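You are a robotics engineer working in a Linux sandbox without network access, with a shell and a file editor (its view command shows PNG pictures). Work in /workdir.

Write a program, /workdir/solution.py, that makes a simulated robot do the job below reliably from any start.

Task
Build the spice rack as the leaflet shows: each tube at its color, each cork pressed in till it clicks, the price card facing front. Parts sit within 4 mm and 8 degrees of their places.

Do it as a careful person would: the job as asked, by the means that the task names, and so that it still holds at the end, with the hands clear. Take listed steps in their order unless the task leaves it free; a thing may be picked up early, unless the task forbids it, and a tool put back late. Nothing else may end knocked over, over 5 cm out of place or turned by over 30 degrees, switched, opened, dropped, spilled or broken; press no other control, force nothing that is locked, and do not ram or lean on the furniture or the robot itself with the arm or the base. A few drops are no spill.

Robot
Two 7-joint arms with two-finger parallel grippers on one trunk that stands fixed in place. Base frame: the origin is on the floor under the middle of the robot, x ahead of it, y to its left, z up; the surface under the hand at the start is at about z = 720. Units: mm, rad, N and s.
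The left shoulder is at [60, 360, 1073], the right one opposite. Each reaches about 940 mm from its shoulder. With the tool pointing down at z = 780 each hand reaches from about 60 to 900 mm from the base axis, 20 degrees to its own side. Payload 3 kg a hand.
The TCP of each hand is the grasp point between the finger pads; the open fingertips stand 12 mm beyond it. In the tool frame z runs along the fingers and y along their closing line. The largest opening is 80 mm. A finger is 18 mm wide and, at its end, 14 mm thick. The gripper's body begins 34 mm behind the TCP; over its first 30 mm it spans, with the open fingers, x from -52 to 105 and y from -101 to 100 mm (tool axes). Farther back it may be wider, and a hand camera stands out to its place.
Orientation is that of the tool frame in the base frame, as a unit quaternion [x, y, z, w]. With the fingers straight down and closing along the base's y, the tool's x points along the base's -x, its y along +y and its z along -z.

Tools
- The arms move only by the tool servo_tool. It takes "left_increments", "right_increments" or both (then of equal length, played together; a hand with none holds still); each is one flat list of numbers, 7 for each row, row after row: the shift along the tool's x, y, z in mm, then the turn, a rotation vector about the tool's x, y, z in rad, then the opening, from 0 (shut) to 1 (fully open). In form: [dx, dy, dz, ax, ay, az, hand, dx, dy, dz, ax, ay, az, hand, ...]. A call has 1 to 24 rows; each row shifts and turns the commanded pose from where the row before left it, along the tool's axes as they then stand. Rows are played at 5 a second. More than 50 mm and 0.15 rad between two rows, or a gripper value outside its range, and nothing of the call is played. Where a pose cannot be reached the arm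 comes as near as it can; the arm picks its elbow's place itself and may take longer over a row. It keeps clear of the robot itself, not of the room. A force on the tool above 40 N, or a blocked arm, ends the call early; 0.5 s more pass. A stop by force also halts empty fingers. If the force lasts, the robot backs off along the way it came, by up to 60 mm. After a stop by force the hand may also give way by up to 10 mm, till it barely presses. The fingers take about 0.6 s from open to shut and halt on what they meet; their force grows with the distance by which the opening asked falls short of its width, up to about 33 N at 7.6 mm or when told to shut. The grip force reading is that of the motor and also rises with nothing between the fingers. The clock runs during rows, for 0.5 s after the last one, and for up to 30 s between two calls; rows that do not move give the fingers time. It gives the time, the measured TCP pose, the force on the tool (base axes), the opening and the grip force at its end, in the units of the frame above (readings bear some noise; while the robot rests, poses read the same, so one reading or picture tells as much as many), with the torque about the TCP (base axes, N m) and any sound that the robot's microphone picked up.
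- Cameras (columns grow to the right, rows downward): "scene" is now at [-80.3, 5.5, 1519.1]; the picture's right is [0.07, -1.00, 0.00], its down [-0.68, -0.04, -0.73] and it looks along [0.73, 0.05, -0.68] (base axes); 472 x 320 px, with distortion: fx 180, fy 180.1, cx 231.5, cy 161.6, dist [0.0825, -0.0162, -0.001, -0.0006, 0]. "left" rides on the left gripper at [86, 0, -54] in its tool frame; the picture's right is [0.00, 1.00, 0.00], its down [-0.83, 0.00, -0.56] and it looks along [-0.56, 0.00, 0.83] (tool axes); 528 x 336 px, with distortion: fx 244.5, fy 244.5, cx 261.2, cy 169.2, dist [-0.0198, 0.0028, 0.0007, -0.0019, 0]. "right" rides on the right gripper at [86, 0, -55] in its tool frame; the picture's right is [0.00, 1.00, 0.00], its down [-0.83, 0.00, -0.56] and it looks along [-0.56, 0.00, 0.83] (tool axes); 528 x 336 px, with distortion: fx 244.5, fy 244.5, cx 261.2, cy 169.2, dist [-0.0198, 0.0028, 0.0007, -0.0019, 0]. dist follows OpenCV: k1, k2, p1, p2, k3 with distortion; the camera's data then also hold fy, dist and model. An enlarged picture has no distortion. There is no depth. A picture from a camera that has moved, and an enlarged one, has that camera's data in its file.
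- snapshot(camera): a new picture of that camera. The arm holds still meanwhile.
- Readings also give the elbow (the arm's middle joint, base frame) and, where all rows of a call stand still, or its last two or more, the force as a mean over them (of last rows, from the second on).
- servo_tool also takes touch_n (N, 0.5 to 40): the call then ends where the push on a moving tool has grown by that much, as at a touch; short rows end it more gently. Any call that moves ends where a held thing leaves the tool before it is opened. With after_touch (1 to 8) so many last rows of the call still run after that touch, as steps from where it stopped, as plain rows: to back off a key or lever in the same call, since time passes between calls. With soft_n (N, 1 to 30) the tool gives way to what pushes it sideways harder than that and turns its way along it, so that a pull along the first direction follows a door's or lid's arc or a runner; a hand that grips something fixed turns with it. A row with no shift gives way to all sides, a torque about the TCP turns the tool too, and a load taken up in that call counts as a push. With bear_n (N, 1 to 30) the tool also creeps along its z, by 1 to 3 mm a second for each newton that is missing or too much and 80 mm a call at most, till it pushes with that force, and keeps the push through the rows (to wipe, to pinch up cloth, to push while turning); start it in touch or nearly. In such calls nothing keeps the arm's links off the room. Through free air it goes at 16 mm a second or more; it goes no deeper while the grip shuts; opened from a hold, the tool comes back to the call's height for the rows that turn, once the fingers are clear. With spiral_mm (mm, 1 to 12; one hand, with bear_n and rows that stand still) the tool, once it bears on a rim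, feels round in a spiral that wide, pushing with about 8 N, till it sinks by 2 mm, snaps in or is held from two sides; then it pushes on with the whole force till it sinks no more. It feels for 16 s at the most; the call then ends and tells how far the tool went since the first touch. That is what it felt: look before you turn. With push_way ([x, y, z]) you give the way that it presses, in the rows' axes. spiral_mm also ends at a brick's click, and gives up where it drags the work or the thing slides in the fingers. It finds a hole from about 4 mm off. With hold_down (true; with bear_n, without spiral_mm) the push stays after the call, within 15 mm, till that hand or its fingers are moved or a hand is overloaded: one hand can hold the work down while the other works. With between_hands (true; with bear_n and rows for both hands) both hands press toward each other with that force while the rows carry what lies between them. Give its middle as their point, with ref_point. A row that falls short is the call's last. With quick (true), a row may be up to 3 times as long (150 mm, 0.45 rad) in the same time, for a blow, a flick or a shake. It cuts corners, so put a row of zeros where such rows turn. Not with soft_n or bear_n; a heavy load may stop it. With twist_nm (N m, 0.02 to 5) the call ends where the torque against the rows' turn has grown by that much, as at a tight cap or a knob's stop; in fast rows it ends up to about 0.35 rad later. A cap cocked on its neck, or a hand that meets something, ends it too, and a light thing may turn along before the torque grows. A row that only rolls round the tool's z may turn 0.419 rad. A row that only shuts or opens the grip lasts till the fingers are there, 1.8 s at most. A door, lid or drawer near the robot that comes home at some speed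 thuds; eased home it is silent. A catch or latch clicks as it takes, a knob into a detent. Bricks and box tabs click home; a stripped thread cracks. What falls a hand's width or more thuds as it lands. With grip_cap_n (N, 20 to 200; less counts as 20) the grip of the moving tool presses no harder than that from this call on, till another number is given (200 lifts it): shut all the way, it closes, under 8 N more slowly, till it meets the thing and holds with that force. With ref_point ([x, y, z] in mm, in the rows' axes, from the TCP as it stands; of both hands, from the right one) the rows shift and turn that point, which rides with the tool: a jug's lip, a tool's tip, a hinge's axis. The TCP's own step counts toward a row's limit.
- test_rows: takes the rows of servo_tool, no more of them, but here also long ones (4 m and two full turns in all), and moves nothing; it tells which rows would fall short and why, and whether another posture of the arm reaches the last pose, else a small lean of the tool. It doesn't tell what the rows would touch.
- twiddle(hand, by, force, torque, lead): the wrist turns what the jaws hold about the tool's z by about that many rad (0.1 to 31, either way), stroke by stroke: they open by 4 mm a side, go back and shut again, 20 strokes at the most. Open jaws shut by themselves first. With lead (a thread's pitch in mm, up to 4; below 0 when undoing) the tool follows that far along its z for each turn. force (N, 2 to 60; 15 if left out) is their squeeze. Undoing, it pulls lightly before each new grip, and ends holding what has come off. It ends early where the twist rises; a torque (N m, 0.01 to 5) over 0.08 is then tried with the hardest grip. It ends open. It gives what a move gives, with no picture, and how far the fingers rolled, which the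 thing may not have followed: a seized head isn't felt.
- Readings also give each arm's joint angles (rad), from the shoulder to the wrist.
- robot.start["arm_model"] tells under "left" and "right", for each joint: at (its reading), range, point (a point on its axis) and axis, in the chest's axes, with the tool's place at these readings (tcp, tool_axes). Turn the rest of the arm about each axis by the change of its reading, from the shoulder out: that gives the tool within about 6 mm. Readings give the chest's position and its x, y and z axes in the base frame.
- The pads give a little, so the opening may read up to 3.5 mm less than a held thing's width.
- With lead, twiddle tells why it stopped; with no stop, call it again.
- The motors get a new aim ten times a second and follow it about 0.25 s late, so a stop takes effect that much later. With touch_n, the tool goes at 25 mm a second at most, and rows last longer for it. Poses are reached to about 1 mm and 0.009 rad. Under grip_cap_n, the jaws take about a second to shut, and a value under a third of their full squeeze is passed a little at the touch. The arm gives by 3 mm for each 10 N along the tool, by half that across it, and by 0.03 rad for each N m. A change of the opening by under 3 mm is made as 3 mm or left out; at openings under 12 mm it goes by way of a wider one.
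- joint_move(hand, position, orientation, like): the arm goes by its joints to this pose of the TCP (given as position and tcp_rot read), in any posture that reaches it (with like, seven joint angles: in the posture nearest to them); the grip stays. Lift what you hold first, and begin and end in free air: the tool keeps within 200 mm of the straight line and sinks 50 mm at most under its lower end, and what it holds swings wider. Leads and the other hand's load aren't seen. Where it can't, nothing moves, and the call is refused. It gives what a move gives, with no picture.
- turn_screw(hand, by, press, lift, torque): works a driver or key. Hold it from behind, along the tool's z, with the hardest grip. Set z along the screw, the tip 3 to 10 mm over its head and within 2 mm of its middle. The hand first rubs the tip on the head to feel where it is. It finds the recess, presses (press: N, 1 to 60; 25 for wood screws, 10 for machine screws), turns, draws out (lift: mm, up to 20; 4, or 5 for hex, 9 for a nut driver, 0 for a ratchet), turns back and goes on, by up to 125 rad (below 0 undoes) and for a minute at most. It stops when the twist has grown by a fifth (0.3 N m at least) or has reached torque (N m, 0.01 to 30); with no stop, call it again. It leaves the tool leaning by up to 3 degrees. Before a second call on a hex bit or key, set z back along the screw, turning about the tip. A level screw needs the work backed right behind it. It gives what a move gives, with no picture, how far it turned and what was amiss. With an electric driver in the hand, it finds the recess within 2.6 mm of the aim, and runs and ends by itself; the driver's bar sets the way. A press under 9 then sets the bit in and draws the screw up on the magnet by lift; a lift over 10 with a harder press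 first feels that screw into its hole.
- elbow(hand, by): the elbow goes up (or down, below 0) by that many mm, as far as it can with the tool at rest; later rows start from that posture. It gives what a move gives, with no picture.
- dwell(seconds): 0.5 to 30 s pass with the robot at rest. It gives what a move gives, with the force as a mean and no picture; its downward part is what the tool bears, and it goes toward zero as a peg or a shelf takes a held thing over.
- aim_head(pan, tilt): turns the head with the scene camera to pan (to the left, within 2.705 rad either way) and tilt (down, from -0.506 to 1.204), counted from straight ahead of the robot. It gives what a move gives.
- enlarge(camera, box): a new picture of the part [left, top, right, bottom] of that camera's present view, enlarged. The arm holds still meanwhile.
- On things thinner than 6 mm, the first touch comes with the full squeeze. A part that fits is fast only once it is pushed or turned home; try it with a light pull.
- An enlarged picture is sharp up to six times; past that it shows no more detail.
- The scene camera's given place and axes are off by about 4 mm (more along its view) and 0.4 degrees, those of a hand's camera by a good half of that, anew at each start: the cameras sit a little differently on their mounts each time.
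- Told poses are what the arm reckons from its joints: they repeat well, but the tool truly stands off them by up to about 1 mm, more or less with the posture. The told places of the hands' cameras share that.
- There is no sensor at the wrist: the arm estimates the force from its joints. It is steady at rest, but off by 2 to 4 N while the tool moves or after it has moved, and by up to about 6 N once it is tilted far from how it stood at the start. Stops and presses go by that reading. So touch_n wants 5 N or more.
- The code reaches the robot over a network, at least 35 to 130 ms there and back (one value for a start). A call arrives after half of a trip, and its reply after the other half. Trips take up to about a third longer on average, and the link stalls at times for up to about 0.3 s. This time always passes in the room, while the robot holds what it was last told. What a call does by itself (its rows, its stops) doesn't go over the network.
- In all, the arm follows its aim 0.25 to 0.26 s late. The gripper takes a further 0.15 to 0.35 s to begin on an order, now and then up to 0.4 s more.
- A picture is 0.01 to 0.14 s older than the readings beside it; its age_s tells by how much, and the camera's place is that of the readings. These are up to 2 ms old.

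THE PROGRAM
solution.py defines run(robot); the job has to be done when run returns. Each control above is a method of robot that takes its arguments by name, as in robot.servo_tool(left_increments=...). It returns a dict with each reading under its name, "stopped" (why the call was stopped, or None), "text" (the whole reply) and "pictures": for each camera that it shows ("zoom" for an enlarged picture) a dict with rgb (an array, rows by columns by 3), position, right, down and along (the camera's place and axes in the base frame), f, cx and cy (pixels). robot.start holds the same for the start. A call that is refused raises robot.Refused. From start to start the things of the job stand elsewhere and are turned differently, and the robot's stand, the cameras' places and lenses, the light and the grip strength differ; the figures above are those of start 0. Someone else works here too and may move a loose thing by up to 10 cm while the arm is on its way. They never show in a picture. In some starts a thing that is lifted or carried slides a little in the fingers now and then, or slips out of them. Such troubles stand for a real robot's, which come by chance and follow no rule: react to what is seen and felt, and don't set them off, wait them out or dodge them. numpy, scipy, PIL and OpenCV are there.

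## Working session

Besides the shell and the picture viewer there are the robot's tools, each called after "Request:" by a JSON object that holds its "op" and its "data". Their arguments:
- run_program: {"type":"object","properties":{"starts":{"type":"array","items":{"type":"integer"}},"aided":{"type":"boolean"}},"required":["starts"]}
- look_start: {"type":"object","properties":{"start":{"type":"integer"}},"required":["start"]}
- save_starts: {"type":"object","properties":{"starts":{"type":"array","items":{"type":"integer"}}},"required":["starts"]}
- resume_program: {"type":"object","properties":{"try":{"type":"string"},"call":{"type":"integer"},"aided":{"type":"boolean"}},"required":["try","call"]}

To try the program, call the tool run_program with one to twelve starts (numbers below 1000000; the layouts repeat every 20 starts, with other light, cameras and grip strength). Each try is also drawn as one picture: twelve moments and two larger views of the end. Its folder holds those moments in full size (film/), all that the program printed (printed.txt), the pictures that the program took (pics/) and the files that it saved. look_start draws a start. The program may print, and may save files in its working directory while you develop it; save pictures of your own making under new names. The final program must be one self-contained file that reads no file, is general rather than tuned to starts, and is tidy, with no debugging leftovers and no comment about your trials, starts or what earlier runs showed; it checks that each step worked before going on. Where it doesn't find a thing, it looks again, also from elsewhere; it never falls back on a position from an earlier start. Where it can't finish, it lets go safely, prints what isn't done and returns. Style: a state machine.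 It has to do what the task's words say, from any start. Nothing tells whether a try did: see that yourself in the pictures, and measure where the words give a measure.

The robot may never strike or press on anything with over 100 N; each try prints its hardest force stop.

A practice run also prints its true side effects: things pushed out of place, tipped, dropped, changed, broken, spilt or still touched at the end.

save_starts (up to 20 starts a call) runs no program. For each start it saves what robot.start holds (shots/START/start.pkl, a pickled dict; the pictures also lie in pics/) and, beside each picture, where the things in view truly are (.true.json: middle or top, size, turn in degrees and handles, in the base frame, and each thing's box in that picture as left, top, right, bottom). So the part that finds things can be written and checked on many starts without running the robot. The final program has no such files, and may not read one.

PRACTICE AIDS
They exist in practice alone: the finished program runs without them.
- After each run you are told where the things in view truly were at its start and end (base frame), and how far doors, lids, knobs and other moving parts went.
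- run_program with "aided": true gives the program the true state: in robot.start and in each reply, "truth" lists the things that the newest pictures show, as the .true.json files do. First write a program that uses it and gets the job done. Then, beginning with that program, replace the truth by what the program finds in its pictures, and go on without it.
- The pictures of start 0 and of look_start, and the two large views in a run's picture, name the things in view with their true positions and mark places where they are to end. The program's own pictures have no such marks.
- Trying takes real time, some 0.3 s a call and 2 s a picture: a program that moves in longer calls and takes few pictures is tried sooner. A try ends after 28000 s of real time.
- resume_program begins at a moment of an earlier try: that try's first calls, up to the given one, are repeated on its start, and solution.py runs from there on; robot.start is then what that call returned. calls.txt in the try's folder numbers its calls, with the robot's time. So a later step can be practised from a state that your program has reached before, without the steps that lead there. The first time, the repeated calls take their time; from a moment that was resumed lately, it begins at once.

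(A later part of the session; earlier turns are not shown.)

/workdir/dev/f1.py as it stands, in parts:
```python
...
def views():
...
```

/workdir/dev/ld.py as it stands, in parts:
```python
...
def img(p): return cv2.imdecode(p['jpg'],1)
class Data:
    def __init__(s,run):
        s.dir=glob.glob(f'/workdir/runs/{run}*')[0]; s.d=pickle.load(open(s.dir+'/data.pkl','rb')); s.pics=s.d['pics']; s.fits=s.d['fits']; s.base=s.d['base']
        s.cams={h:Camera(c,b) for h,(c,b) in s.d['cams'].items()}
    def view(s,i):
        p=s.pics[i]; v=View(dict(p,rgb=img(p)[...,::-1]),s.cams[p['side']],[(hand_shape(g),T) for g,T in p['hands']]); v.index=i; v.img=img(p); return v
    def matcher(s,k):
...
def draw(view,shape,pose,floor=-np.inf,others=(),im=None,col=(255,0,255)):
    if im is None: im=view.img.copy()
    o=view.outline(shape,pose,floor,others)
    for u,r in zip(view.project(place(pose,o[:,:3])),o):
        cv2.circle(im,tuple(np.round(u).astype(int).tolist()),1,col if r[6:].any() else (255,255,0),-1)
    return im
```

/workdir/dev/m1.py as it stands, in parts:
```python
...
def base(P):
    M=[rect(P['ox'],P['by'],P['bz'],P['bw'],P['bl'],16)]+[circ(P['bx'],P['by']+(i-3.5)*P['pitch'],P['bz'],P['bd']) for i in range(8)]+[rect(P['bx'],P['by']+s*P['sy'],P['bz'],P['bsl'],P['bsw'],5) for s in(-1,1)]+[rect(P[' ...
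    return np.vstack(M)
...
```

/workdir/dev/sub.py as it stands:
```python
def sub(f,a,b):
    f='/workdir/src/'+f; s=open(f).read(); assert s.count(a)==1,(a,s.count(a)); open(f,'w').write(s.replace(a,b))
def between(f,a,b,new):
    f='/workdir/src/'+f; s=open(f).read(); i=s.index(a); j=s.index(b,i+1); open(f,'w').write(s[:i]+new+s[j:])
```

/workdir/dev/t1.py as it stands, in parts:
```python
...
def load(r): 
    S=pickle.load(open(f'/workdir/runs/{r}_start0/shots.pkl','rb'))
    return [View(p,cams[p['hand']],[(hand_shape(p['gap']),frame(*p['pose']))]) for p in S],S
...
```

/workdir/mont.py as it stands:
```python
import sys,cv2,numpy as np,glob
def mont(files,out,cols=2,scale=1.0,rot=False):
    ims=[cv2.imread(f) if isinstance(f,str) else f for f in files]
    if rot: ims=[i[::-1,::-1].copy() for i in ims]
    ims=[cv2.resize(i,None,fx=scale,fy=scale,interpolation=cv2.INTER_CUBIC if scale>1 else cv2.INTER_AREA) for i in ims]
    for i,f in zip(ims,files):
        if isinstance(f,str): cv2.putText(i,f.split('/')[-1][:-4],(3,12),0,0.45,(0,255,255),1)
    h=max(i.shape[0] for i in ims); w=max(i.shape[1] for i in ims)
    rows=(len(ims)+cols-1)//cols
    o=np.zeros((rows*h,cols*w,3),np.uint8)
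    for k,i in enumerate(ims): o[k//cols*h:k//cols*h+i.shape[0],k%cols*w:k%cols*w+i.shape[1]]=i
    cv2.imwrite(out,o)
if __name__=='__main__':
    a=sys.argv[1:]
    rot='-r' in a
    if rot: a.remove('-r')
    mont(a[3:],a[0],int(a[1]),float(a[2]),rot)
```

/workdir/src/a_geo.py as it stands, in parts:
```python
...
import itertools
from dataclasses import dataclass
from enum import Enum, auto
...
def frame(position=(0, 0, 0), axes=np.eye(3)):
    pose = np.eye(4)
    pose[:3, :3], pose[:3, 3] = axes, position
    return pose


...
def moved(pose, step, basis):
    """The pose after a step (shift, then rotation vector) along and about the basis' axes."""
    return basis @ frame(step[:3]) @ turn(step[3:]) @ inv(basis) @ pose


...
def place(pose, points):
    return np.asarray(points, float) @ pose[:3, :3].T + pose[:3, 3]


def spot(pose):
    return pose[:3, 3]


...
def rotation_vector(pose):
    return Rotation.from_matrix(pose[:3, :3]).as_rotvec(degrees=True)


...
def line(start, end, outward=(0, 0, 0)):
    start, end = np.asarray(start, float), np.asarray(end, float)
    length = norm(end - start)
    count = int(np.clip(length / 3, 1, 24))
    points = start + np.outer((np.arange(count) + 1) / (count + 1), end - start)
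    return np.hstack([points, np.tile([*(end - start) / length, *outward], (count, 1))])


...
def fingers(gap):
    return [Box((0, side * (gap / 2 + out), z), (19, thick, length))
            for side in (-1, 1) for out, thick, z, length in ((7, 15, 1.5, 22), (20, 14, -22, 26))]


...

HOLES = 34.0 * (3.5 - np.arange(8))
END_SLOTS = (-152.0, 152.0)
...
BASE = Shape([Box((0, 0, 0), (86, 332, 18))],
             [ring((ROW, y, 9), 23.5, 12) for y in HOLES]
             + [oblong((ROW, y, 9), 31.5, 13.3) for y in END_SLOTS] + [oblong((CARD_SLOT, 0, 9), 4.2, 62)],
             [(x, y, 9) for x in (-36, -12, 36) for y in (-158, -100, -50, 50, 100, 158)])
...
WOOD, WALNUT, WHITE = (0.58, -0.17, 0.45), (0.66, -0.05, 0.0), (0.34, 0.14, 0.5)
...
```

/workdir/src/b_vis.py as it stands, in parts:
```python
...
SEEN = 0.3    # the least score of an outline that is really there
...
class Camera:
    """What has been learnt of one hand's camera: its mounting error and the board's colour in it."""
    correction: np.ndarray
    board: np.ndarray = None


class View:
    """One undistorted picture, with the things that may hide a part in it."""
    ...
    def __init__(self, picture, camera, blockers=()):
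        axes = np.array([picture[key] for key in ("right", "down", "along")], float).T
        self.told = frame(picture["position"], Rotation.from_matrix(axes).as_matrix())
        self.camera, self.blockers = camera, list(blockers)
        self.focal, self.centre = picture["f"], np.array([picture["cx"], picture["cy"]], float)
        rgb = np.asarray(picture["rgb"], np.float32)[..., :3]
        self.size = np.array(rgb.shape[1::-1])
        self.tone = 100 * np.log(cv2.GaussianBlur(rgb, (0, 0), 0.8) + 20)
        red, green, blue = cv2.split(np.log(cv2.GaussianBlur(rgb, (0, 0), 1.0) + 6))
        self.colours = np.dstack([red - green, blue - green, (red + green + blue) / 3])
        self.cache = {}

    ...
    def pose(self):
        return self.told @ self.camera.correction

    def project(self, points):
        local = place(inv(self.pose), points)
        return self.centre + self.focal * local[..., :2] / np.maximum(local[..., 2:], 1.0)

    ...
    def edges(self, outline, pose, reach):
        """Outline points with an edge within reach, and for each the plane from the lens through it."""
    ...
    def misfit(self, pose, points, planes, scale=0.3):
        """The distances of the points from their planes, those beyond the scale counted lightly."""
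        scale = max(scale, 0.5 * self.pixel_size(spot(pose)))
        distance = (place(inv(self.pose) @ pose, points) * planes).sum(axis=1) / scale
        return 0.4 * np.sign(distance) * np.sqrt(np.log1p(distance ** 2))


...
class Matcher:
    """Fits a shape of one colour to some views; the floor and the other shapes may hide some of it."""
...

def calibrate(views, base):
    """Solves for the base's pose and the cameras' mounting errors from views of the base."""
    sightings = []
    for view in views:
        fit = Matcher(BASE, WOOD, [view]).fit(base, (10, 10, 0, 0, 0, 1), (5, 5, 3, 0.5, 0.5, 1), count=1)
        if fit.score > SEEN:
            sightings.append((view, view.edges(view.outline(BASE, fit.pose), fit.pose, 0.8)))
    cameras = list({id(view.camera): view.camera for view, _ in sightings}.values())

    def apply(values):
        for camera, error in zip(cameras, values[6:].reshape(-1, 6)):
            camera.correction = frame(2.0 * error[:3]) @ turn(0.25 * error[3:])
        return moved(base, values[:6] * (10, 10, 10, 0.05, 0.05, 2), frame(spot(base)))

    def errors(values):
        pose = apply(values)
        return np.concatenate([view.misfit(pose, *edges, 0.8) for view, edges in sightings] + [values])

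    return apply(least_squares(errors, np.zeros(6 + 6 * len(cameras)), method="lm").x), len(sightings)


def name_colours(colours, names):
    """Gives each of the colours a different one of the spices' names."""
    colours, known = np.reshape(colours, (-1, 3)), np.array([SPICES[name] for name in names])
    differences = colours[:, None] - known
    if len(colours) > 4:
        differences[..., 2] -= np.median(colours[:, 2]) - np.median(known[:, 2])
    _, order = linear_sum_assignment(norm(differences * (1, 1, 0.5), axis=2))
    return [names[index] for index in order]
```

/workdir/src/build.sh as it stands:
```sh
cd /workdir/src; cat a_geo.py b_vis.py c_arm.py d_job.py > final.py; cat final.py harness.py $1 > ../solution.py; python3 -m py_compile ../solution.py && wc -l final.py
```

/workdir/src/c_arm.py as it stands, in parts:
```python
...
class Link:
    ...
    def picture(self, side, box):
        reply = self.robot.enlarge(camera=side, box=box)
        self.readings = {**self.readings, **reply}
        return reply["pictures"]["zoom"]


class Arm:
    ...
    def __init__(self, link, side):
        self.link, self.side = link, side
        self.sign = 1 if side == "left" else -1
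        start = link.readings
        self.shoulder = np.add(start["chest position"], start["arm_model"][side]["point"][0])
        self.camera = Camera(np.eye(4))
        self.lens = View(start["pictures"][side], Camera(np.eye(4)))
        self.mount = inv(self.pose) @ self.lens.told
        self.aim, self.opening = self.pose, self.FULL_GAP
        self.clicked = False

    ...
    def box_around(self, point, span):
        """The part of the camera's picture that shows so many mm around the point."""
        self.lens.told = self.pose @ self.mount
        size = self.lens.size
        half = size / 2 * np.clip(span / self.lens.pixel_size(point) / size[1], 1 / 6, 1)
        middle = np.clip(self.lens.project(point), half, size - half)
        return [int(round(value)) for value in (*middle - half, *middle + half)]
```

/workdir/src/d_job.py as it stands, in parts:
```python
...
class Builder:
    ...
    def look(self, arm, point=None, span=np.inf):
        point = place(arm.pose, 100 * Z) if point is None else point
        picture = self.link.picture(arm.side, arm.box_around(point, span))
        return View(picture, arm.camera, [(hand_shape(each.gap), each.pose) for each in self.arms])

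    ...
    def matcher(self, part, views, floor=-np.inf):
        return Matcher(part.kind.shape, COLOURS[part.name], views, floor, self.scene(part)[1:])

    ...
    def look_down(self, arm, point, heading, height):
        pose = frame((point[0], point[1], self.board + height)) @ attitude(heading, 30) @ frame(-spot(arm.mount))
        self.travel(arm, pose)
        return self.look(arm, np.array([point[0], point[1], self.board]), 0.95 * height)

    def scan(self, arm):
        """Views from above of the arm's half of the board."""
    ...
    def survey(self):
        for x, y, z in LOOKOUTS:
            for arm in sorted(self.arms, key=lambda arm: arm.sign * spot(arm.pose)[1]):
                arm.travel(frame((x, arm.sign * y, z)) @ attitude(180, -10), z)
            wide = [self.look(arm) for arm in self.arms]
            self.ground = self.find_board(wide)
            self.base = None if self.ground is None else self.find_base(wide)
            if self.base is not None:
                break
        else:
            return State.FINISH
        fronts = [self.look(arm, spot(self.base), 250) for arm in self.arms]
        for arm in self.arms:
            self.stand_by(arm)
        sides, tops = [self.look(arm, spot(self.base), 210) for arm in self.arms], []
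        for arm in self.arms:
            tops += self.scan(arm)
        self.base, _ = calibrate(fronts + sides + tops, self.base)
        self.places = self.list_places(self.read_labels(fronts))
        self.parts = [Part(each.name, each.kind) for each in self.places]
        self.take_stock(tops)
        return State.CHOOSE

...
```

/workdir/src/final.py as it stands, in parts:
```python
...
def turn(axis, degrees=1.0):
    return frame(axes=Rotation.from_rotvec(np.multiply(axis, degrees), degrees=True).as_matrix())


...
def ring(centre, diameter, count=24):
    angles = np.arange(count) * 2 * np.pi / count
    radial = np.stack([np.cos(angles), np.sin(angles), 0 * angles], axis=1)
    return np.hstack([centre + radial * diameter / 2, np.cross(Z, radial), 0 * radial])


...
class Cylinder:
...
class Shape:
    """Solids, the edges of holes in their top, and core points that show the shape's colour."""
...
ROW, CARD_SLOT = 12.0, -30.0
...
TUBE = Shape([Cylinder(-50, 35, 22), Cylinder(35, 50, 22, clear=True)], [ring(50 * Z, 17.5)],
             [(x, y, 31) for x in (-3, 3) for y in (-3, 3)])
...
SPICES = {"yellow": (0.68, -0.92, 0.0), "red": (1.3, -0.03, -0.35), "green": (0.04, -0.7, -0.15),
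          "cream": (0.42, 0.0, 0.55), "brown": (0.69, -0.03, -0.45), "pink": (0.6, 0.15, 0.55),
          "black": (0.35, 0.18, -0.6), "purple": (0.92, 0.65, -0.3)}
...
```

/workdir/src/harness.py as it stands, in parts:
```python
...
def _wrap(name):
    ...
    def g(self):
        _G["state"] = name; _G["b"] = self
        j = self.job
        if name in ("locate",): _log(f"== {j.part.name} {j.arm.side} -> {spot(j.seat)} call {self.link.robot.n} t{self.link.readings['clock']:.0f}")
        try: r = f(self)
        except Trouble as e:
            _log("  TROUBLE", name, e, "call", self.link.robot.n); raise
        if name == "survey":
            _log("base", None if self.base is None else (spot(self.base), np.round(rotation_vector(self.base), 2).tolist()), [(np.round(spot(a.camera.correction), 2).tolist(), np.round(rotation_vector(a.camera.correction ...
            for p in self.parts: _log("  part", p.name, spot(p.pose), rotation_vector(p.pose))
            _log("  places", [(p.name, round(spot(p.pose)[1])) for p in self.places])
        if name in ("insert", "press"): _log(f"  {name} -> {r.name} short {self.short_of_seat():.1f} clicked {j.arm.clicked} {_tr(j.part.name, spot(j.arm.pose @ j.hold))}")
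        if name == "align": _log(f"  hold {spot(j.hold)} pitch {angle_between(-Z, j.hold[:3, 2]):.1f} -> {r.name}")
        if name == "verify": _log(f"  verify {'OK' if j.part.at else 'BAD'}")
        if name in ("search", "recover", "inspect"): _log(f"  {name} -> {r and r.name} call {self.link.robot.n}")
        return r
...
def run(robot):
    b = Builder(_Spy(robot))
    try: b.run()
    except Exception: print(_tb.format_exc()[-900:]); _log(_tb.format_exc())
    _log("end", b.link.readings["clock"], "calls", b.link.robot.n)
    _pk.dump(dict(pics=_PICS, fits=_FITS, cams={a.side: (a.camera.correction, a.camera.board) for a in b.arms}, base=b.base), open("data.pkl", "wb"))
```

View /tmp/a.png

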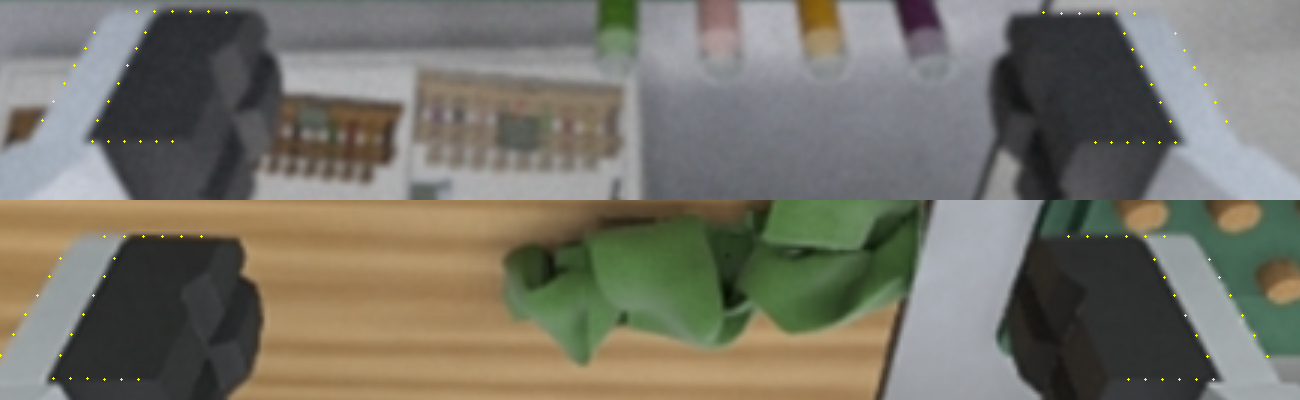

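```bash
cd /workdir; cp -r src /tmp/src_018; cat > /tmp/e.py <<'E'
exec(open('/workdir/dev/sub.py').read())
sub('a_geo.py','''HOLES = 34.0''','''class Fingertips(Shape):
    """The open fingers as their own camera sees them: the edges of the black pads and white backs."""
    EDGES = ((40, 9.6, 53, 9.6), (40, -5.1, 50, -5.1), (49.1, 9, 49.1, -5), (54.2, 9, 54.2, -5))

    def outline(self, eye):
        return np.vstack([line((9, side * y0, z0), (9, side * y1, z1)) for y0, z0, y1, z1 in self.EDGES for side in (-1, 1)])


FINGERTIPS = Fingertips(fingers(80))
HOLES = 34.0''')
sub('b_vis.py','''    """What has been learnt of one hand's camera: its mounting error and the board's colour in it."""
    correction: np.ndarray
''','''    """One hand's camera: its told place on the hand, the error of that, and the board's colour in it."""
    mount: np.ndarray = None
    correction: np.ndarray = field(default_factory=frame)
''')
sub('a_geo.py','import dataclass','import dataclass, field')
between('b_vis.py','def calibrate','def name_colours','''def centre_camera(views):
    """Shifts the camera of these views to where it sees its open fingers in their true place."""
    camera, shifts = views[0].camera, []
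    for view in views:
        hand = view.told @ inv(camera.mount)
        fit = Matcher(FINGERTIPS, None, [view]).fit(hand, (7, 7, 7, 0, 0, 0), (5, 5, 5, 0, 0, 0), grid=1)
        shifts.append((spot(hand) - spot(fit.pose)) @ view.pose[:3, :3])
    camera.correction = camera.correction @ frame(np.median(shifts, axis=0))


def calibrate(cameras, views, base):
    """Turns the cameras about their fingertips till their views agree on the base; gives its pose."""
    fits = [(view, Matcher(BASE, WOOD, [view]).fit(base, (10, 10, 0, 0, 0, 1), (5, 5, 3, 0.5, 0.5, 1), count=1))
            for view in views]
    sightings = [(view, view.edges(view.outline(BASE, fit.pose), fit.pose, 0.8)) for view, fit in fits if fit.score > SEEN]
    centred = [camera.correction for camera in cameras]

    def apply(values):
        for camera, correction, error in zip(cameras, centred, values[6:].reshape(-1, 3)):
            camera.correction = moved(correction, (0, 0, 0, *0.25 * error), inv(camera.mount))
        return moved(base, values[:6] * (10, 10, 10, 0.05, 0.05, 2), frame(spot(base)))

    def errors(values):
        pose = apply(values)
        return np.concatenate([view.misfit(pose, *edges, 0.8) for view, edges in sightings] + [values])

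    return apply(least_squares(errors, np.zeros(6 + 3 * len(cameras)), method="lm").x)


''')
sub('c_arm.py','''        self.camera = Camera(np.eye(4))
        self.lens = View(start["pictures"][side], Camera(np.eye(4)))
        self.mount = inv(self.pose) @ self.lens.told
''','''        self.lens = View(start["pictures"][side], Camera())
        self.camera = Camera(inv(self.pose) @ self.lens.told)
''')
sub('c_arm.py','self.pose @ self.mount','self.pose @ self.camera.mount')
sub('d_job.py','spot(arm.mount)','spot(arm.camera.mount)')
sub('d_job.py','''            tops += self.scan(arm)
        self.base, _ = calibrate(fronts + sides + tops, self.base)
''','''            views = self.scan(arm)
            centre_camera(views)
            tops += views
        self.base = calibrate([arm.camera for arm in self.arms], fronts + sides + tops, self.base)
''')
E
python3 /tmp/e.py; sh src/build.sh
sed -i "s/s.cams={h:Camera(c,b) for h,(c,b) in s.d\['cams'\].items()}/s.cams={h:Camera(None,c,b) for h,(c,b) in s.d['cams'].items()}\n        for h in s.cams: p=next(p for p in s.pics if p['side']==h); s.cams[h].mount=inv(p['hands'][h=='right'][1])@View(dict(p,rgb=img(p)),None).told/" dev/ld.py
cat >> dev/ld.py <<'E'
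def recal(D):
    for c in D.cams.values(): c.correction=np.eye(4)
    sv=[D.view(i) for i,p in enumerate(D.pics) if p['state']=='survey'][2:14]
    centre_camera(sv[4:8]); centre_camera(sv[8:12])
    old=D.base; D.base=calibrate(list(D.cams.values()),sv,D.base); return old
E
cat > /tmp/a.py <<'E'
exec(open('/workdir/dev/ld.py').read())
np.set_printoptions(precision=2)
for run in ('016_start1','017_start7','017_start8','018_start9','018_start10'):
    D=Data(run); res={}; loc={}
    old=recal(D)
    print(run,{h:(np.round(spot(c.correction),1).tolist(),np.round(rotation_vector(c.correction),2).tolist()) for h,c in D.cams.items()}, spot(old),spot(D.base),rotation_vector(D.base))
    for k,f in enumerate(D.fits):
        side=D.pics[f['views'][0]]['side'][0]
        if f['state']=='align' and not f['spans'][4] and k<110:
            m=D.matcher(k)
            g=m.fit(f['out'],(4,2,4,0,0,0),(3,3,3,.1,.1,.1),f['basis'])
            res.setdefault((side,f['shape']),[]).append([spot(inv(f['basis'])@g.pose)[1],*(spot(g.pose)-f['truth']['centre']),*(spot(f['out'])-f['truth']['centre'])])
    for k,v in res.items():
        if k[1] in('TUBE','CORK'): v=np.median(v,0); print('   ',k,'y',v[:1],'err',v[1:4],'old',v[4:])
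E
python3 /tmp/a.py
```

```text
1191 final.pyTraceback (most recent call last):
  File "/tmp/a.py", line 4, in <module>
    D=Data(run); res={}; loc={}
  File "<string>", line 9, in __init__
FileNotFoundError: [Errno 2] No such file or directory: '/workdir/runs/016_start1/data.pkl'
```

```bash
cd /workdir; sed -i "s/'016_start1',//" /tmp/a.py; python3 /tmp/a.py
```

```text
017_start7 {'left': ([1.2, -3.3, -4.1], [-0.2, -0.01, 0.36]), 'right': ([1.6, -1.1, 0.7], [0.08, -0.19, -0.05])} [813.45  69.72 737.33] [813.51  69.47 737.75] [ 0.05  0.   -0.31]
    ('l', 'TUBE') y [-0.89] err [ 0.97 -0.74 -1.53] old [ 0.37 -0.8  -0.88]
    ('l', 'CORK') y [-0.29] err [  1.01 -17.69  18.47] old [ -0.21 -17.18  18.52]
    ('r', 'CORK') y [0.69] err [ 0.93 49.77 34.6 ] old [ 1.02 49.56 33.47]
017_start8 {'left': ([-10.2, -7.8, -5.6], [-1.26, 1.75, -0.19]), 'right': ([-7.1, -10.3, -6.0], [-1.66, 0.95, 0.2])} [812.13  69.43 737.3 ] [815.28  72.93 738.76] [ 0.03 -0.    0.14]
    ('l', 'TUBE') y [-2.18] err [0.02 2.85 1.54] old [-0.42 -0.28 -0.7 ]
    ('l', 'CORK') y [0.06] err [  2.25 -19.41  20.1 ] old [  1.12 -18.28  18.41]
    ('r', 'CORK') y [-4.55] err [ 0.51 59.13 34.7 ] old [ 1.23 53.02 35.71]
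018_start9 {'left': ([-10.3, -6.8, -7.3], [-0.92, 1.12, -0.28]), 'right': ([-6.9, -9.5, -6.5], [-1.15, 0.73, -0.02])} [810.09  69.93 738.13] [812.57  72.19 739.68] [ 0.  -0.   0.3]
    ('l', 'TUBE') y [-2.09] err [0.87 2.64 3.14] old [-1.33  0.77  0.61]
    ('l', 'CORK') y [-2.78] err [ 2.07 -1.54  5.96] old [-1.2  -0.14  0.74]
    ('r', 'CORK') y [-4.2] err [-1.66  3.04 32.34] old [-2.92 -1.49 33.1 ]
018_start10 {'left': ([1.3, -1.1, -1.1], [-0.12, -0.13, 0.11]), 'right': ([-7.1, -10.1, -6.2], [-1.5, 0.91, 0.05])} [812.87  69.22 737.31] [812.86  69.22 739.26] [-0.02  0.01 -0.05]
    ('l', 'TUBE') y [1.57] err [ 0.23 -3.37  1.09] old [ 0.47 -1.06 -0.73]
    ('l', 'CORK') y [2.35] err [  0.59 -38.55  39.74] old [  0.64 -36.09  36.18]
    ('r', 'CORK') y [-0.95] err [-0.42  0.85  1.29] old [ 0.71 -0.64 -0.72]
```

```bash
cd /workdir; cat > /tmp/a.py <<'E'
exec(open('/workdir/dev/ld.py').read())
ims=[]
for run in ('017_start8','018_start10'):
    D=Data(run)
    for c in D.cams.values(): c.correction=np.eye(4)
    for i in (6,10):
        v=D.view(i); hand=v.told@inv(v.camera.mount)
        print(D.pics[i]['hands'][0][0],len(v.outline(FINGERTIPS,hand)),spot(v.camera.mount),spot(hand)-spot(D.pics[i]['hands'][i>9][1]))
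        ims.append(draw(v,FINGERTIPS,hand))
mont(ims,'/tmp/a.png',2,1)
E
python3 /tmp/a.py
```

```text
80.0 4 [ 86.49  -1.08 -55.02] [-1.22 -2.1  -0.48]
80.0 0 [ 86.11  -0.24 -54.06] [-1.07 -0.31 -0.45]
79.9 24 [ 84.97  -1.39 -54.77] [ 1.44 -2.98  0.58]
79.9 3 [ 86.18  -0.27 -53.67] [-0.81 -0.82 -0.27]
```

View /tmp/a.png

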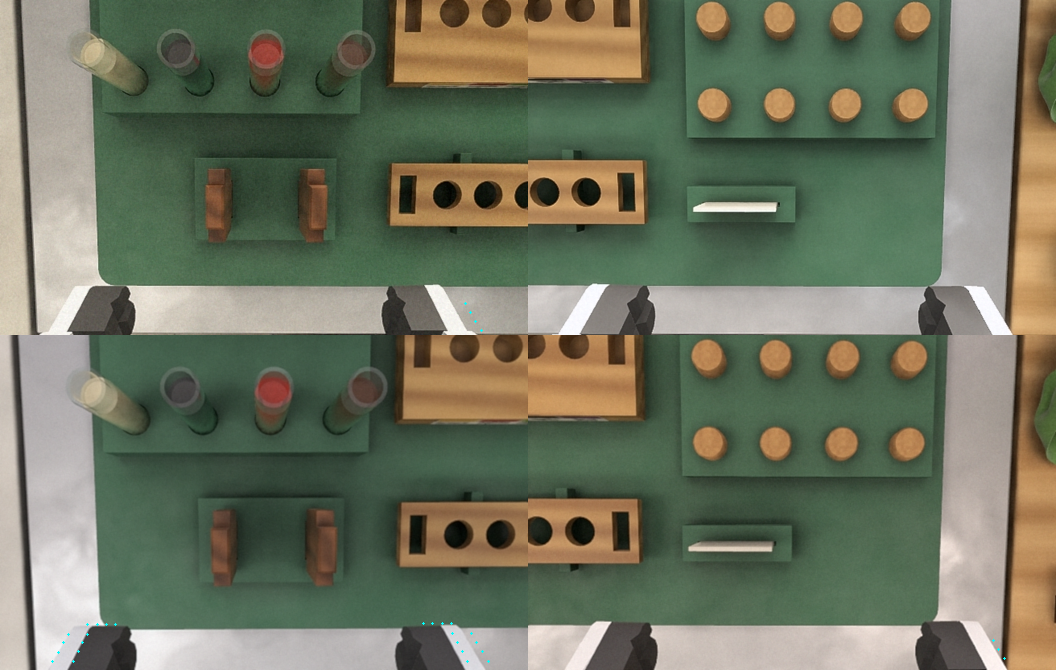

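```bash
cd /workdir; cat > /tmp/a.py <<'E'
exec(open('/workdir/dev/ld.py').read())
for run in ('018_start9','018_start10'):
    D=Data(run); R={}
    s=pickle.load(open(f"/workdir/shots/{run.split('start')[1]}/start.pkl",'rb'))
    M={h:inv(frame(s[h+'_position'],Rotation.from_quat(s[h+'_tcp_rot']).as_matrix()))@View(s['pictures'][h],None).told for h in('left','right')}
    print([spot(m) for m in M.values()])
    for i,p in enumerate(D.pics):
        m=inv(p['hands'][p['side']=='right'][1])@View(dict(p,rgb=img(p)[:9,:9]),None).told@inv(M[p['side']])
        R.setdefault((p['state'],p['side']),[]).append([*spot(m),*rotation_vector(m)])
    for k,v in R.items(): print(k,np.mean(v,0),np.abs(v).max(0))
print(D.pics[5].keys())
E
python3 /tmp/a.py; ls runs/018_start9/pics | head -4; cat runs/018_start9/pics/$(ls runs/018_start9/pics | grep json | sed -n 5p) | tr -d ' \n' | cut -c1-600
```

```text
[array([ 87.7,  -0.1, -55. ]), array([ 86.5,   0.2, -53.8])]
('survey', 'left') [-2.22  0.13 -0.68  0.11 -0.02  0.02] [3.56 1.53 1.18 0.21 0.17 0.08]
('survey', 'right') [-1.   -0.19 -0.31  0.08 -0.06 -0.01] [1.97 0.75 0.67 0.23 0.18 0.09]
('locate', 'left') [-3.38  0.38 -0.89  0.11 -0.03  0.06] [3.87 2.19 1.14 0.19 0.13 0.12]
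('align', 'left') [-2.33  0.29 -0.51  0.09 -0.02  0.02] [3.88 2.04 1.31 0.21 0.17 0.12]
('align', 'right') [-0.7  -0.01 -0.35  0.06 -0.11  0.04] [1.71 1.01 0.6  0.2  0.16 0.09]
('verify', 'left') [-2.33  0.28 -0.49  0.08 -0.    0.02] [3.74 2.07 1.38 0.16 0.19 0.08]
('verify', 'right') [-0.73 -0.   -0.39  0.04 -0.1   0.05] [2.06 1.05 0.96 0.1  0.16 0.07]
('locate', 'right') [-1.89 -0.64 -0.42  0.09 -0.06  0.03] [2.03 0.8  0.69 0.17 0.11 0.11]
('inspect', 'left') [-1.48 -1.69 -0.52  0.08  0.05 -0.01] [1.48 1.69 0.52 0.08 0.05 0.01]
('inspect', 'right') [-0.42  0.5  -0.59  0.02 -0.1  -0.04] [0.42 0.5  0.59 0.02 0.1  0.04]
[array([ 85.  ,  -1.56, -55.07]), array([ 85.6,  -0.5, -53.9])]
('survey', 'left') [ 0.75  1.98  0.48 -0.04 -0.08 -0.05] [2.18 3.41 1.35 0.11 0.15 0.1 ]
('survey', 'right') [-0.01  0.59 -0.2   0.01 -0.05  0.04] [0.74 1.06 0.59 0.06 0.13 0.1 ]
('locate', 'left') [ 1.39  3.04  0.51 -0.07 -0.08 -0.02] [2.01 3.66 1.11 0.16 0.13 0.11]
('align', 'left') [ 0.16  1.55  1.11  0.   -0.05 -0.04] [2.39 3.24 1.35 0.17 0.13 0.17]
('align', 'right') [-0.26  0.53 -0.3  -0.02 -0.03  0.04] [1.05 1.06 0.8  0.08 0.1  0.11]
('verify', 'left') [ 0.93  1.78  1.   -0.05 -0.06 -0.05] [2.21 3.21 1.37 0.18 0.12 0.15]
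('verify', 'right') [ 0.13  0.39 -0.31 -0.   -0.03  0.04] [1.46 1.16 0.54 0.09 0.09 0.1 ]
('locate', 'right') [-0.46  1.   -0.26 -0.03 -0.03  0.07] [0.77 1.21 0.4  0.09 0.1  0.16]
dict_keys(['position', 'right', 'down', 'along', 'f', 'cx', 'cy', 'age_s', 'jpg', 'side', 'hands', 'truth', 'state'])
000_left.json
000_left.png
000_right.json
000_right.png
{"position":[445.1,-220.4,1058.4],"right":[-0.0001,1.0,0.003],"down":[0.72,-0.002,0.694],"along":[0.694,0.0022,-0.72],"f":236.2,"cx":259.5,"cy":169.0,"age_s":0.022}
```

```bash
cd /workdir; cat > /tmp/a.py <<'E'
exec(open('/workdir/dev/ld.py').read())
for run in ('017_start7','017_start8','018_start9','018_start10'):
    D=Data(run)
    for h in ('left','right'):
        P=[(p['hands'][h=='right'][1],View(dict(p,rgb=img(p)[:9,:9]),None).told) for p in D.pics if p['side']==h]
        M0=inv(P[0][0])@P[0][1]
        def err(x):
            out=[]
            for T,C in P:
                m=T@M0@frame(x[:3])@turn(x[3:6]); m=frame(spot(m)+x[6:9],(turn(x[9:12])@m)[:3,:3]); d=inv(m)@C; out.append([*spot(d),*5*rotation_vector(d)])
            return np.ravel(out)
        r=least_squares(err,np.zeros(12)); e=r.fun.reshape(-1,6)
        M=M0@frame(r.x[:3])@turn(r.x[3:6])
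        print(run,h,'mount',spot(M),rotation_vector(M),'world',r.x[6:],'res',abs(e).max(0))
E
python3 /tmp/a.py
```

```text
017_start7 left mount [ 85.65   0.07 -54.52] [-26.79 -26.82  87.09] world [ 1.38 -0.22  0.34 -0.05 -0.09  0.07] res [0.42 0.31 0.35 0.64 0.52 0.74]
017_start7 right mount [ 85.68  -0.03 -54.47] [-26.81 -26.82  87.09] world [ 0.28 -0.26 -0.6  -0.01 -0.12  0.08] res [0.35 0.52 0.34 0.5  0.61 0.62]
017_start8 left mount [ 85.63   0.03 -54.6 ] [-26.8 -26.8  87.1] world [-0.79 -1.22  0.34  0.1   0.02  0.04] res [0.5  0.5  0.43 0.6  0.52 0.6 ]
017_start8 right mount [ 85.71   0.05 -54.63] [-26.81 -26.78  87.09] world [-0.33 -0.23 -0.71  0.12  0.    0.04] res [0.52 0.39 0.45 0.54 0.61 0.59]
018_start9 left mount [ 85.68  -0.   -54.49] [-26.8  -26.8   87.07] world [-1.99 -0.1   0.5   0.09  0.02 -0.05] res [0.46 0.43 0.47 0.58 0.72 0.65]
018_start9 right mount [ 85.63   0.11 -54.67] [-26.82 -26.79  87.05] world [-0.53  0.26 -0.96  0.11  0.02 -0.05] res [0.48 0.39 0.37 0.59 0.55 0.68]
018_start10 left mount [ 85.67   0.04 -54.73] [-26.8  -26.8   87.04] world [ 0.65 -1.51  0.21  0.01  0.   -0.09] res [0.39 0.46 0.4  0.54 0.56 0.77]
018_start10 right mount [ 85.56  -0.04 -54.27] [-26.82 -26.82  87.14] world [-0.06 -0.55 -0.43 -0.   -0.03  0.02] res [0.45 0.51 0.62 0.62 0.47 0.65]
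```

```bash
cd /workdir; cat > /tmp/a.py <<'E'
exec(open('/workdir/dev/ld.py').read())
for run in ('017_start7','017_start8','018_start9','018_start10'):
    D=Data(run); R={}
    for k,f in enumerate(D.fits):
        if f['state']=='align' and not f['spans'][4] and f['shape'] in('TUBE','CORK') and norm(spot(f['out'])-f['truth']['centre'])<8:
            p=D.pics[f['views'][0]]; T=f['basis']; C=View(dict(p,rgb=img(p)[:9,:9]),None).told
            off=spot(C)-place(T,(85.65,0,-54.55))
            R.setdefault(p['side'],[]).append([(f['truth']['centre']-spot(T))@T[:3,1],off@T[:3,1]])
    print(run,{h:(len(v),np.mean(v,0).round(2).tolist()) for h,v in R.items()})
E
python3 /tmp/a.py
```

```text
017_start7 {'left': (9, [-0.35, -0.86])}
017_start8 {'left': (9, [-0.01, 1.5])}
018_start9 {'left': (10, [-0.22, 1.64]), 'right': (3, [-0.43, -0.39])}
018_start10 {'left': (9, [-0.07, 0.38]), 'right': (16, [0.14, 0.27])}
```

```bash
cd /workdir; cat > /tmp/e.py <<'E'
exec(open('/workdir/dev/sub.py').read())
sub('a_geo.py','import dataclass, field','import dataclass')
between('b_vis.py','''    """One hand's camera: its told''','''        self.focal, self.centre''','''    """What has been learnt of one hand's camera: its pose on the hand and the board's colour in it."""
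    mount: np.ndarray
    board: np.ndarray = None


class View:
    """One undistorted picture, with the pose of the hand that took it and the things that may hide a part."""
    DIRECTIONS = 8

    def __init__(self, picture, camera, hand, blockers=()):
        self.camera, self.hand, self.blockers = camera, hand, list(blockers)
''')
sub('b_vis.py','return self.told @ self.camera.correction','return self.hand @ self.camera.mount')
between('b_vis.py','def centre_camera','def name_colours','''def centre_camera(camera, views):
    """Shifts the camera on its hand to where its views show the open fingers in their true place."""
    fits = [Matcher(FINGERTIPS, None, [view]).fit(view.hand, (7, 7, 7, 0, 0, 0), (5, 5, 5, 0, 0, 0), grid=1)
            for view in views]
    shifts = [spot(inv(fit.pose) @ view.hand) for fit, view in zip(fits, views)]
    camera.mount = frame(np.median(shifts, axis=0)) @ camera.mount


def calibrate(cameras, views, base):
    """Turns the cameras about their fingertips till their views agree on the base; gives its pose."""
    fits = [(view, Matcher(BASE, WOOD, [view]).fit(base, (10, 10, 0, 0, 0, 1), (5, 5, 3, 0.5, 0.5, 1), count=1))
            for view in views]
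    sightings = [(view, view.edges(view.outline(BASE, fit.pose), fit.pose, 0.8)) for view, fit in fits if fit.score > SEEN]
    mounts = [camera.mount for camera in cameras]

    def apply(values):
        for camera, mount, error in zip(cameras, mounts, values[6:].reshape(-1, 3)):
            camera.mount = turn(0.25 * error) @ mount
        return moved(base, values[:6] * (10, 10, 10, 0.05, 0.05, 2), frame(spot(base)))

    def errors(values):
        pose = apply(values)
        return np.concatenate([view.misfit(pose, *edges, 0.8) for view, edges in sightings] + [values])

    return apply(least_squares(errors, np.zeros(6 + 3 * len(cameras)), method="lm").x)


''')
sub('c_arm.py','''        self.lens = View(start["pictures"][side], Camera())
        self.camera = Camera(inv(self.pose) @ self.lens.told)
''','''        picture = start["pictures"][side]
        axes = Rotation.from_matrix(np.transpose([picture[key] for key in ("right", "down", "along")]))
        self.camera = Camera(inv(self.pose) @ frame(picture["position"], axes.as_matrix()))
        self.lens = View(picture, self.camera, self.pose)
''')
sub('c_arm.py','self.lens.told = self.pose @ self.camera.mount','self.lens.hand = self.pose')
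sub('d_job.py','View(picture, arm.camera, [','View(picture, arm.camera, arm.pose, [')
sub('d_job.py','centre_camera(views)','centre_camera(arm.camera, views)')
sub('harness.py','(a.camera.correction, a.camera.board) for a in b.arms}','(a.camera.mount, a.camera.board) for a in b.arms}')
sub('harness.py','[(np.round(spot(a.camera.correction), 2).tolist(), np.round(rotation_vector(a.camera.correction), 2).tolist()) for a in self.arms]','[np.round(spot(a.camera.mount), 1).tolist() for a in self.arms]')
E
python3 /tmp/e.py; sh src/build.sh
python3 - <<'E'
s=open('/workdir/dev/ld.py').read()
i=s.index("        s.cams="); j=s.index("    def view")
s=s[:i]+"        s.cams={h:Camera(c,b) for h,(c,b) in s.d['cams'].items()}\n"+s[j:]
s=s.replace("s.cams[p['side']],[","s.cams[p['side']],p['hands'][p['side']=='right'][1],[")
s=s[:s.index('def recal')]+'''def told(p): return frame(p['position'],Rotation.from_matrix(np.transpose([p[k] for k in('right','down','along')])).as_matrix())
def recal(D,told_axes=False):
    for h,c in D.cams.items():
        p=next(p for p in D.pics if p['side']==h); c.mount=inv(p['hands'][h=='right'][1])@told(p)
    if told_axes:
        M=turn((-26.8,-26.8,87.08))
        for p in D.pics: p['hands'][p['side']=='right'][1][:3,:3]=(told(p)@inv(M))[:3,:3]
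        for c in D.cams.values(): c.mount[:3,:3]=M[:3,:3]
    sv=[D.view(i) for i,p in enumerate(D.pics) if p['state']=='survey'][2:14]
    centre_camera(D.cams['left'],sv[4:8]); centre_camera(D.cams['right'],sv[8:12])
    old=D.base; D.base=calibrate(list(D.cams.values()),sv,D.base); return old
'''
open('/workdir/dev/ld.py','w').write(s)
E
cat > /tmp/a.py <<'E'
exec(open('/workdir/dev/ld.py').read())
np.set_printoptions(precision=1)
for run in ('017_start7','017_start8','018_start9','018_start10'):
  for ta in (0,1):
    D=Data(run); res={}; loc={}
    old=recal(D,ta)
    print(run,ta,spot(old),spot(D.base),rotation_vector(D.base)[2].round(2),end=' ')
    for k,f in enumerate(D.fits):
        side=D.pics[f['views'][0]]['side'][0]
        if f['state']=='align' and not f['spans'][4] and k<110 and f['shape'] in('TUBE','CORK') and norm(spot(f['out'])-f['truth']['centre'])<8:
            m=D.matcher(k)
            g=m.fit(f['out'],(4,2,4,0,0,0),(3,3,3,.1,.1,.1),f['basis'])
            res.setdefault(side,[]).append([spot(inv(f['basis'])@g.pose)[1],*(spot(g.pose)-f['truth']['centre'])])
    print({k:(np.median(v,0).round(1).tolist()) for k,v in res.items()})
E
python3 /tmp/a.py
```

```text
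1188 final.py
017_start7 0 [813.5  69.7 737.3] [812.1  70.  737.2] -0.0 {'l': [-0.0, -0.3, -0.5, 0.3]}
017_start7 1 [813.5  69.7 737.3] [812.5  70.  737.4] -0.05 {'l': [-0.1, -0.2, -0.4, 0.3]}
017_start8 0 [812.1  69.4 737.3] [812.6  70.  736.7] -0.08 {'l': [-0.9, 0.7, 0.6, -1.5]}
017_start8 1 [812.1  69.4 737.3] [812.3  70.4 737.3] -0.12 {'l': [0.2, -0.2, -0.2, -0.8]}
018_start9 0 [810.1  69.9 738.1] [812.2  69.3 738.1] -0.08 {'l': [-0.5, 0.5, -0.2, 0.6], 'r': [0.0, 0.3, -0.1, -0.4]}
018_start9 1 [810.1  69.9 738.1] [812.4  69.3 736.8] -0.1 {'l': [-0.5, 0.5, 0.0, 0.5], 'r': [1.3, 0.9, -1.4, -1.5]}
018_start10 0 [812.9  69.2 737.3] [812.4  70.7 737.3] -0.04 {'l': [-0.4, 0.1, 0.6, -1.3], 'r': [0.1, 0.4, 0.5, 0.4]}
018_start10 1 [812.9  69.2 737.3] [812.4  70.5 737.4] -0.09 {'l': [-0.3, -0.0, 0.3, -1.0], 'r': [0.0, 0.2, 0.2, -0.2]}
```

```bash
cd /workdir; cat > dev/t10.py <<'E'
exec(open('/workdir/dev/ld.py').read())
np.set_printoptions(precision=1)
class Open(Shape):
    def hides(self,p,eye): return Shape(self.solids[:1]).hides(p,eye)
T2=Open([Cylinder(-50,35,22),Cylinder(35,50,22,clear=True)],[ring(50*Z,17.4)],TUBE.core)
ims=[]
for run in sys.argv[1:]:
    D=Data(run); seen=set()
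    if run<'019': recal(D)
    print(run)
    for k,f in enumerate(D.fits):
        if f['state']!='align' or f['spans'][4] or f['shape']!='CORK' or spot(f['out'])[0]<790: continue
        y=round((spot(f['out'])[1]+49)/34)
        if y in seen: continue
        seen.add(y); name=list(SPICES)[7-y]
        m=D.matcher(k); oth=list(m.others)+[(m.shape,f['out'])]
        tube=min((p for s,p in oth if s is TUBE),key=lambda p:norm(spot(p)[:2]-spot(f['out'])[:2]))
        o2=[(s,p) for s,p in oth if p is not tube]
        st=D.base@frame((ROW,HOLES[7-y],47)); out=name
        for sh in (TUBE,T2):
          for vs in (m.views[:1],m.views):
            M=Matcher(sh,SPICES[name],vs,floor=spot(st)[2]+26,others=o2)
            b=M.fit(st,(4,4,0,0,0,0),(3,3,.7,0,0,0),grid=1); out+=f" | {spot(b.pose)-spot(st)} {b.score:.2f}"
        t=min((t for t in D.pics[f['views'][0]]['truth'] if 'tube' in t['name']),key=lambda t:norm(t['centre']-spot(tube)))
        print(out,(t['centre']-spot(st))[:2],t['tilt'])
        if len(ims)<16:
            for v in m.views:
                c=np.clip(v.project(place(b.pose,42*Z)),80,v.size-80).astype(int)
                ims.append(draw(v,T2,b.pose,M.floor,o2)[c[1]-80:c[1]+80,c[0]-80:c[0]+80])
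mont(ims,'/tmp/a.png',6,1.6)
E
python3 dev/t10.py 018_start9 018_start10
```

```text
018_start9
yellow | [ 1.9 -2.4 -0.1] 0.40 | [-0.9  0.1  0. ] 0.43 | [ 1.9 -2.5 -0.1] 0.40 | [-0.8  0.   0.1] 0.41 [-1.3 -0.3] 0
red | [0.9 1.4 0.1] 0.43 | [0.9 1.4 0.6] 0.40 | [0.9 1.4 0.1] 0.42 | [0.9 1.4 0.6] 0.39 [-0.3  1.7] 0
green | [-0.2 -0.   0.1] 0.44 | [-0.3  0.1 -0.5] 0.43 | [-0.2 -0.1  0.1] 0.44 | [-0.3  0.1 -0.6] 0.43 [-1.2  0.7] 0
cream | [-0.2  0.2  0. ] 0.47 | [-0.3  0.1 -0.2] 0.50 | [-0.2  0.2  0. ] 0.47 | [-0.3  0.1 -0.4] 0.51 [-0.2  0.7] 0
brown | [-0.4  1.   0. ] 0.43 | [-0.4  1.  -0.1] 0.46 | [-0.4  1.   0. ] 0.40 | [-0.3  1.  -0.1] 0.44 [-1.1  1.7] 0
pink | [-0.1  0.7 -0.1] 0.44 | [-0.2  0.6 -0.1] 0.45 | [-0.1  0.7 -0. ] 0.46 | [-0.2  0.6 -0.2] 0.45 [-1.1  0.7] 0
black | [0.6 1.1 0. ] 0.45 | [0.7 1.2 0.1] 0.46 | [ 0.7  1.1 -0. ] 0.45 | [0.7 1.2 0.1] 0.45 [1.  1.7] 0
purple | [ 0.6  1.2 -0. ] 0.41 | [0.7 1.3 0.1] 0.41 | [ 0.6  1.3 -0.1] 0.41 | [0.7 1.3 0.1] 0.40 [0.  1.7] 1
018_start10
yellow | [-0.6  0.9 -0. ] 0.46 | [-0.7  1.  -0.1] 0.48 | [-0.6  0.9 -0. ] 0.47 | [-0.7  1.  -0.1] 0.47 [-0.5  0.4] 0
red | [0.1 0.7 0. ] 0.44 | [0.2 0.7 0.1] 0.43 | [0.1 0.7 0. ] 0.44 | [0.2 0.7 0.1] 0.41 [0.5 0.4] 0
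green | [-0.1  0.9  0. ] 0.45 | [-0.1  1.  -0.4] 0.48 | [-0.   0.9  0. ] 0.46 | [-0.1  1.  -0.4] 0.47 [-0.5  0.4] 0
cream | [0.3 0.7 0. ] 0.54 | [ 0.3  0.7 -0.2] 0.52 | [0.3 0.7 0. ] 0.54 | [ 0.3  0.7 -0.3] 0.52 [0.6 0.4] 0
brown | [0.8 0.4 0.1] 0.44 | [0.8 0.4 0.4] 0.45 | [0.8 0.4 0.1] 0.45 | [0.8 0.4 0.4] 0.44 [-0.4  0.4] 1Traceback (most recent call last):
  File "/workdir/dev/t10.py", line 15, in <module>
    seen.add(y); name=list(SPICES)[7-y]
                      ~~~~~~~~~~~~^^^^^
IndexError: list index out of range
```

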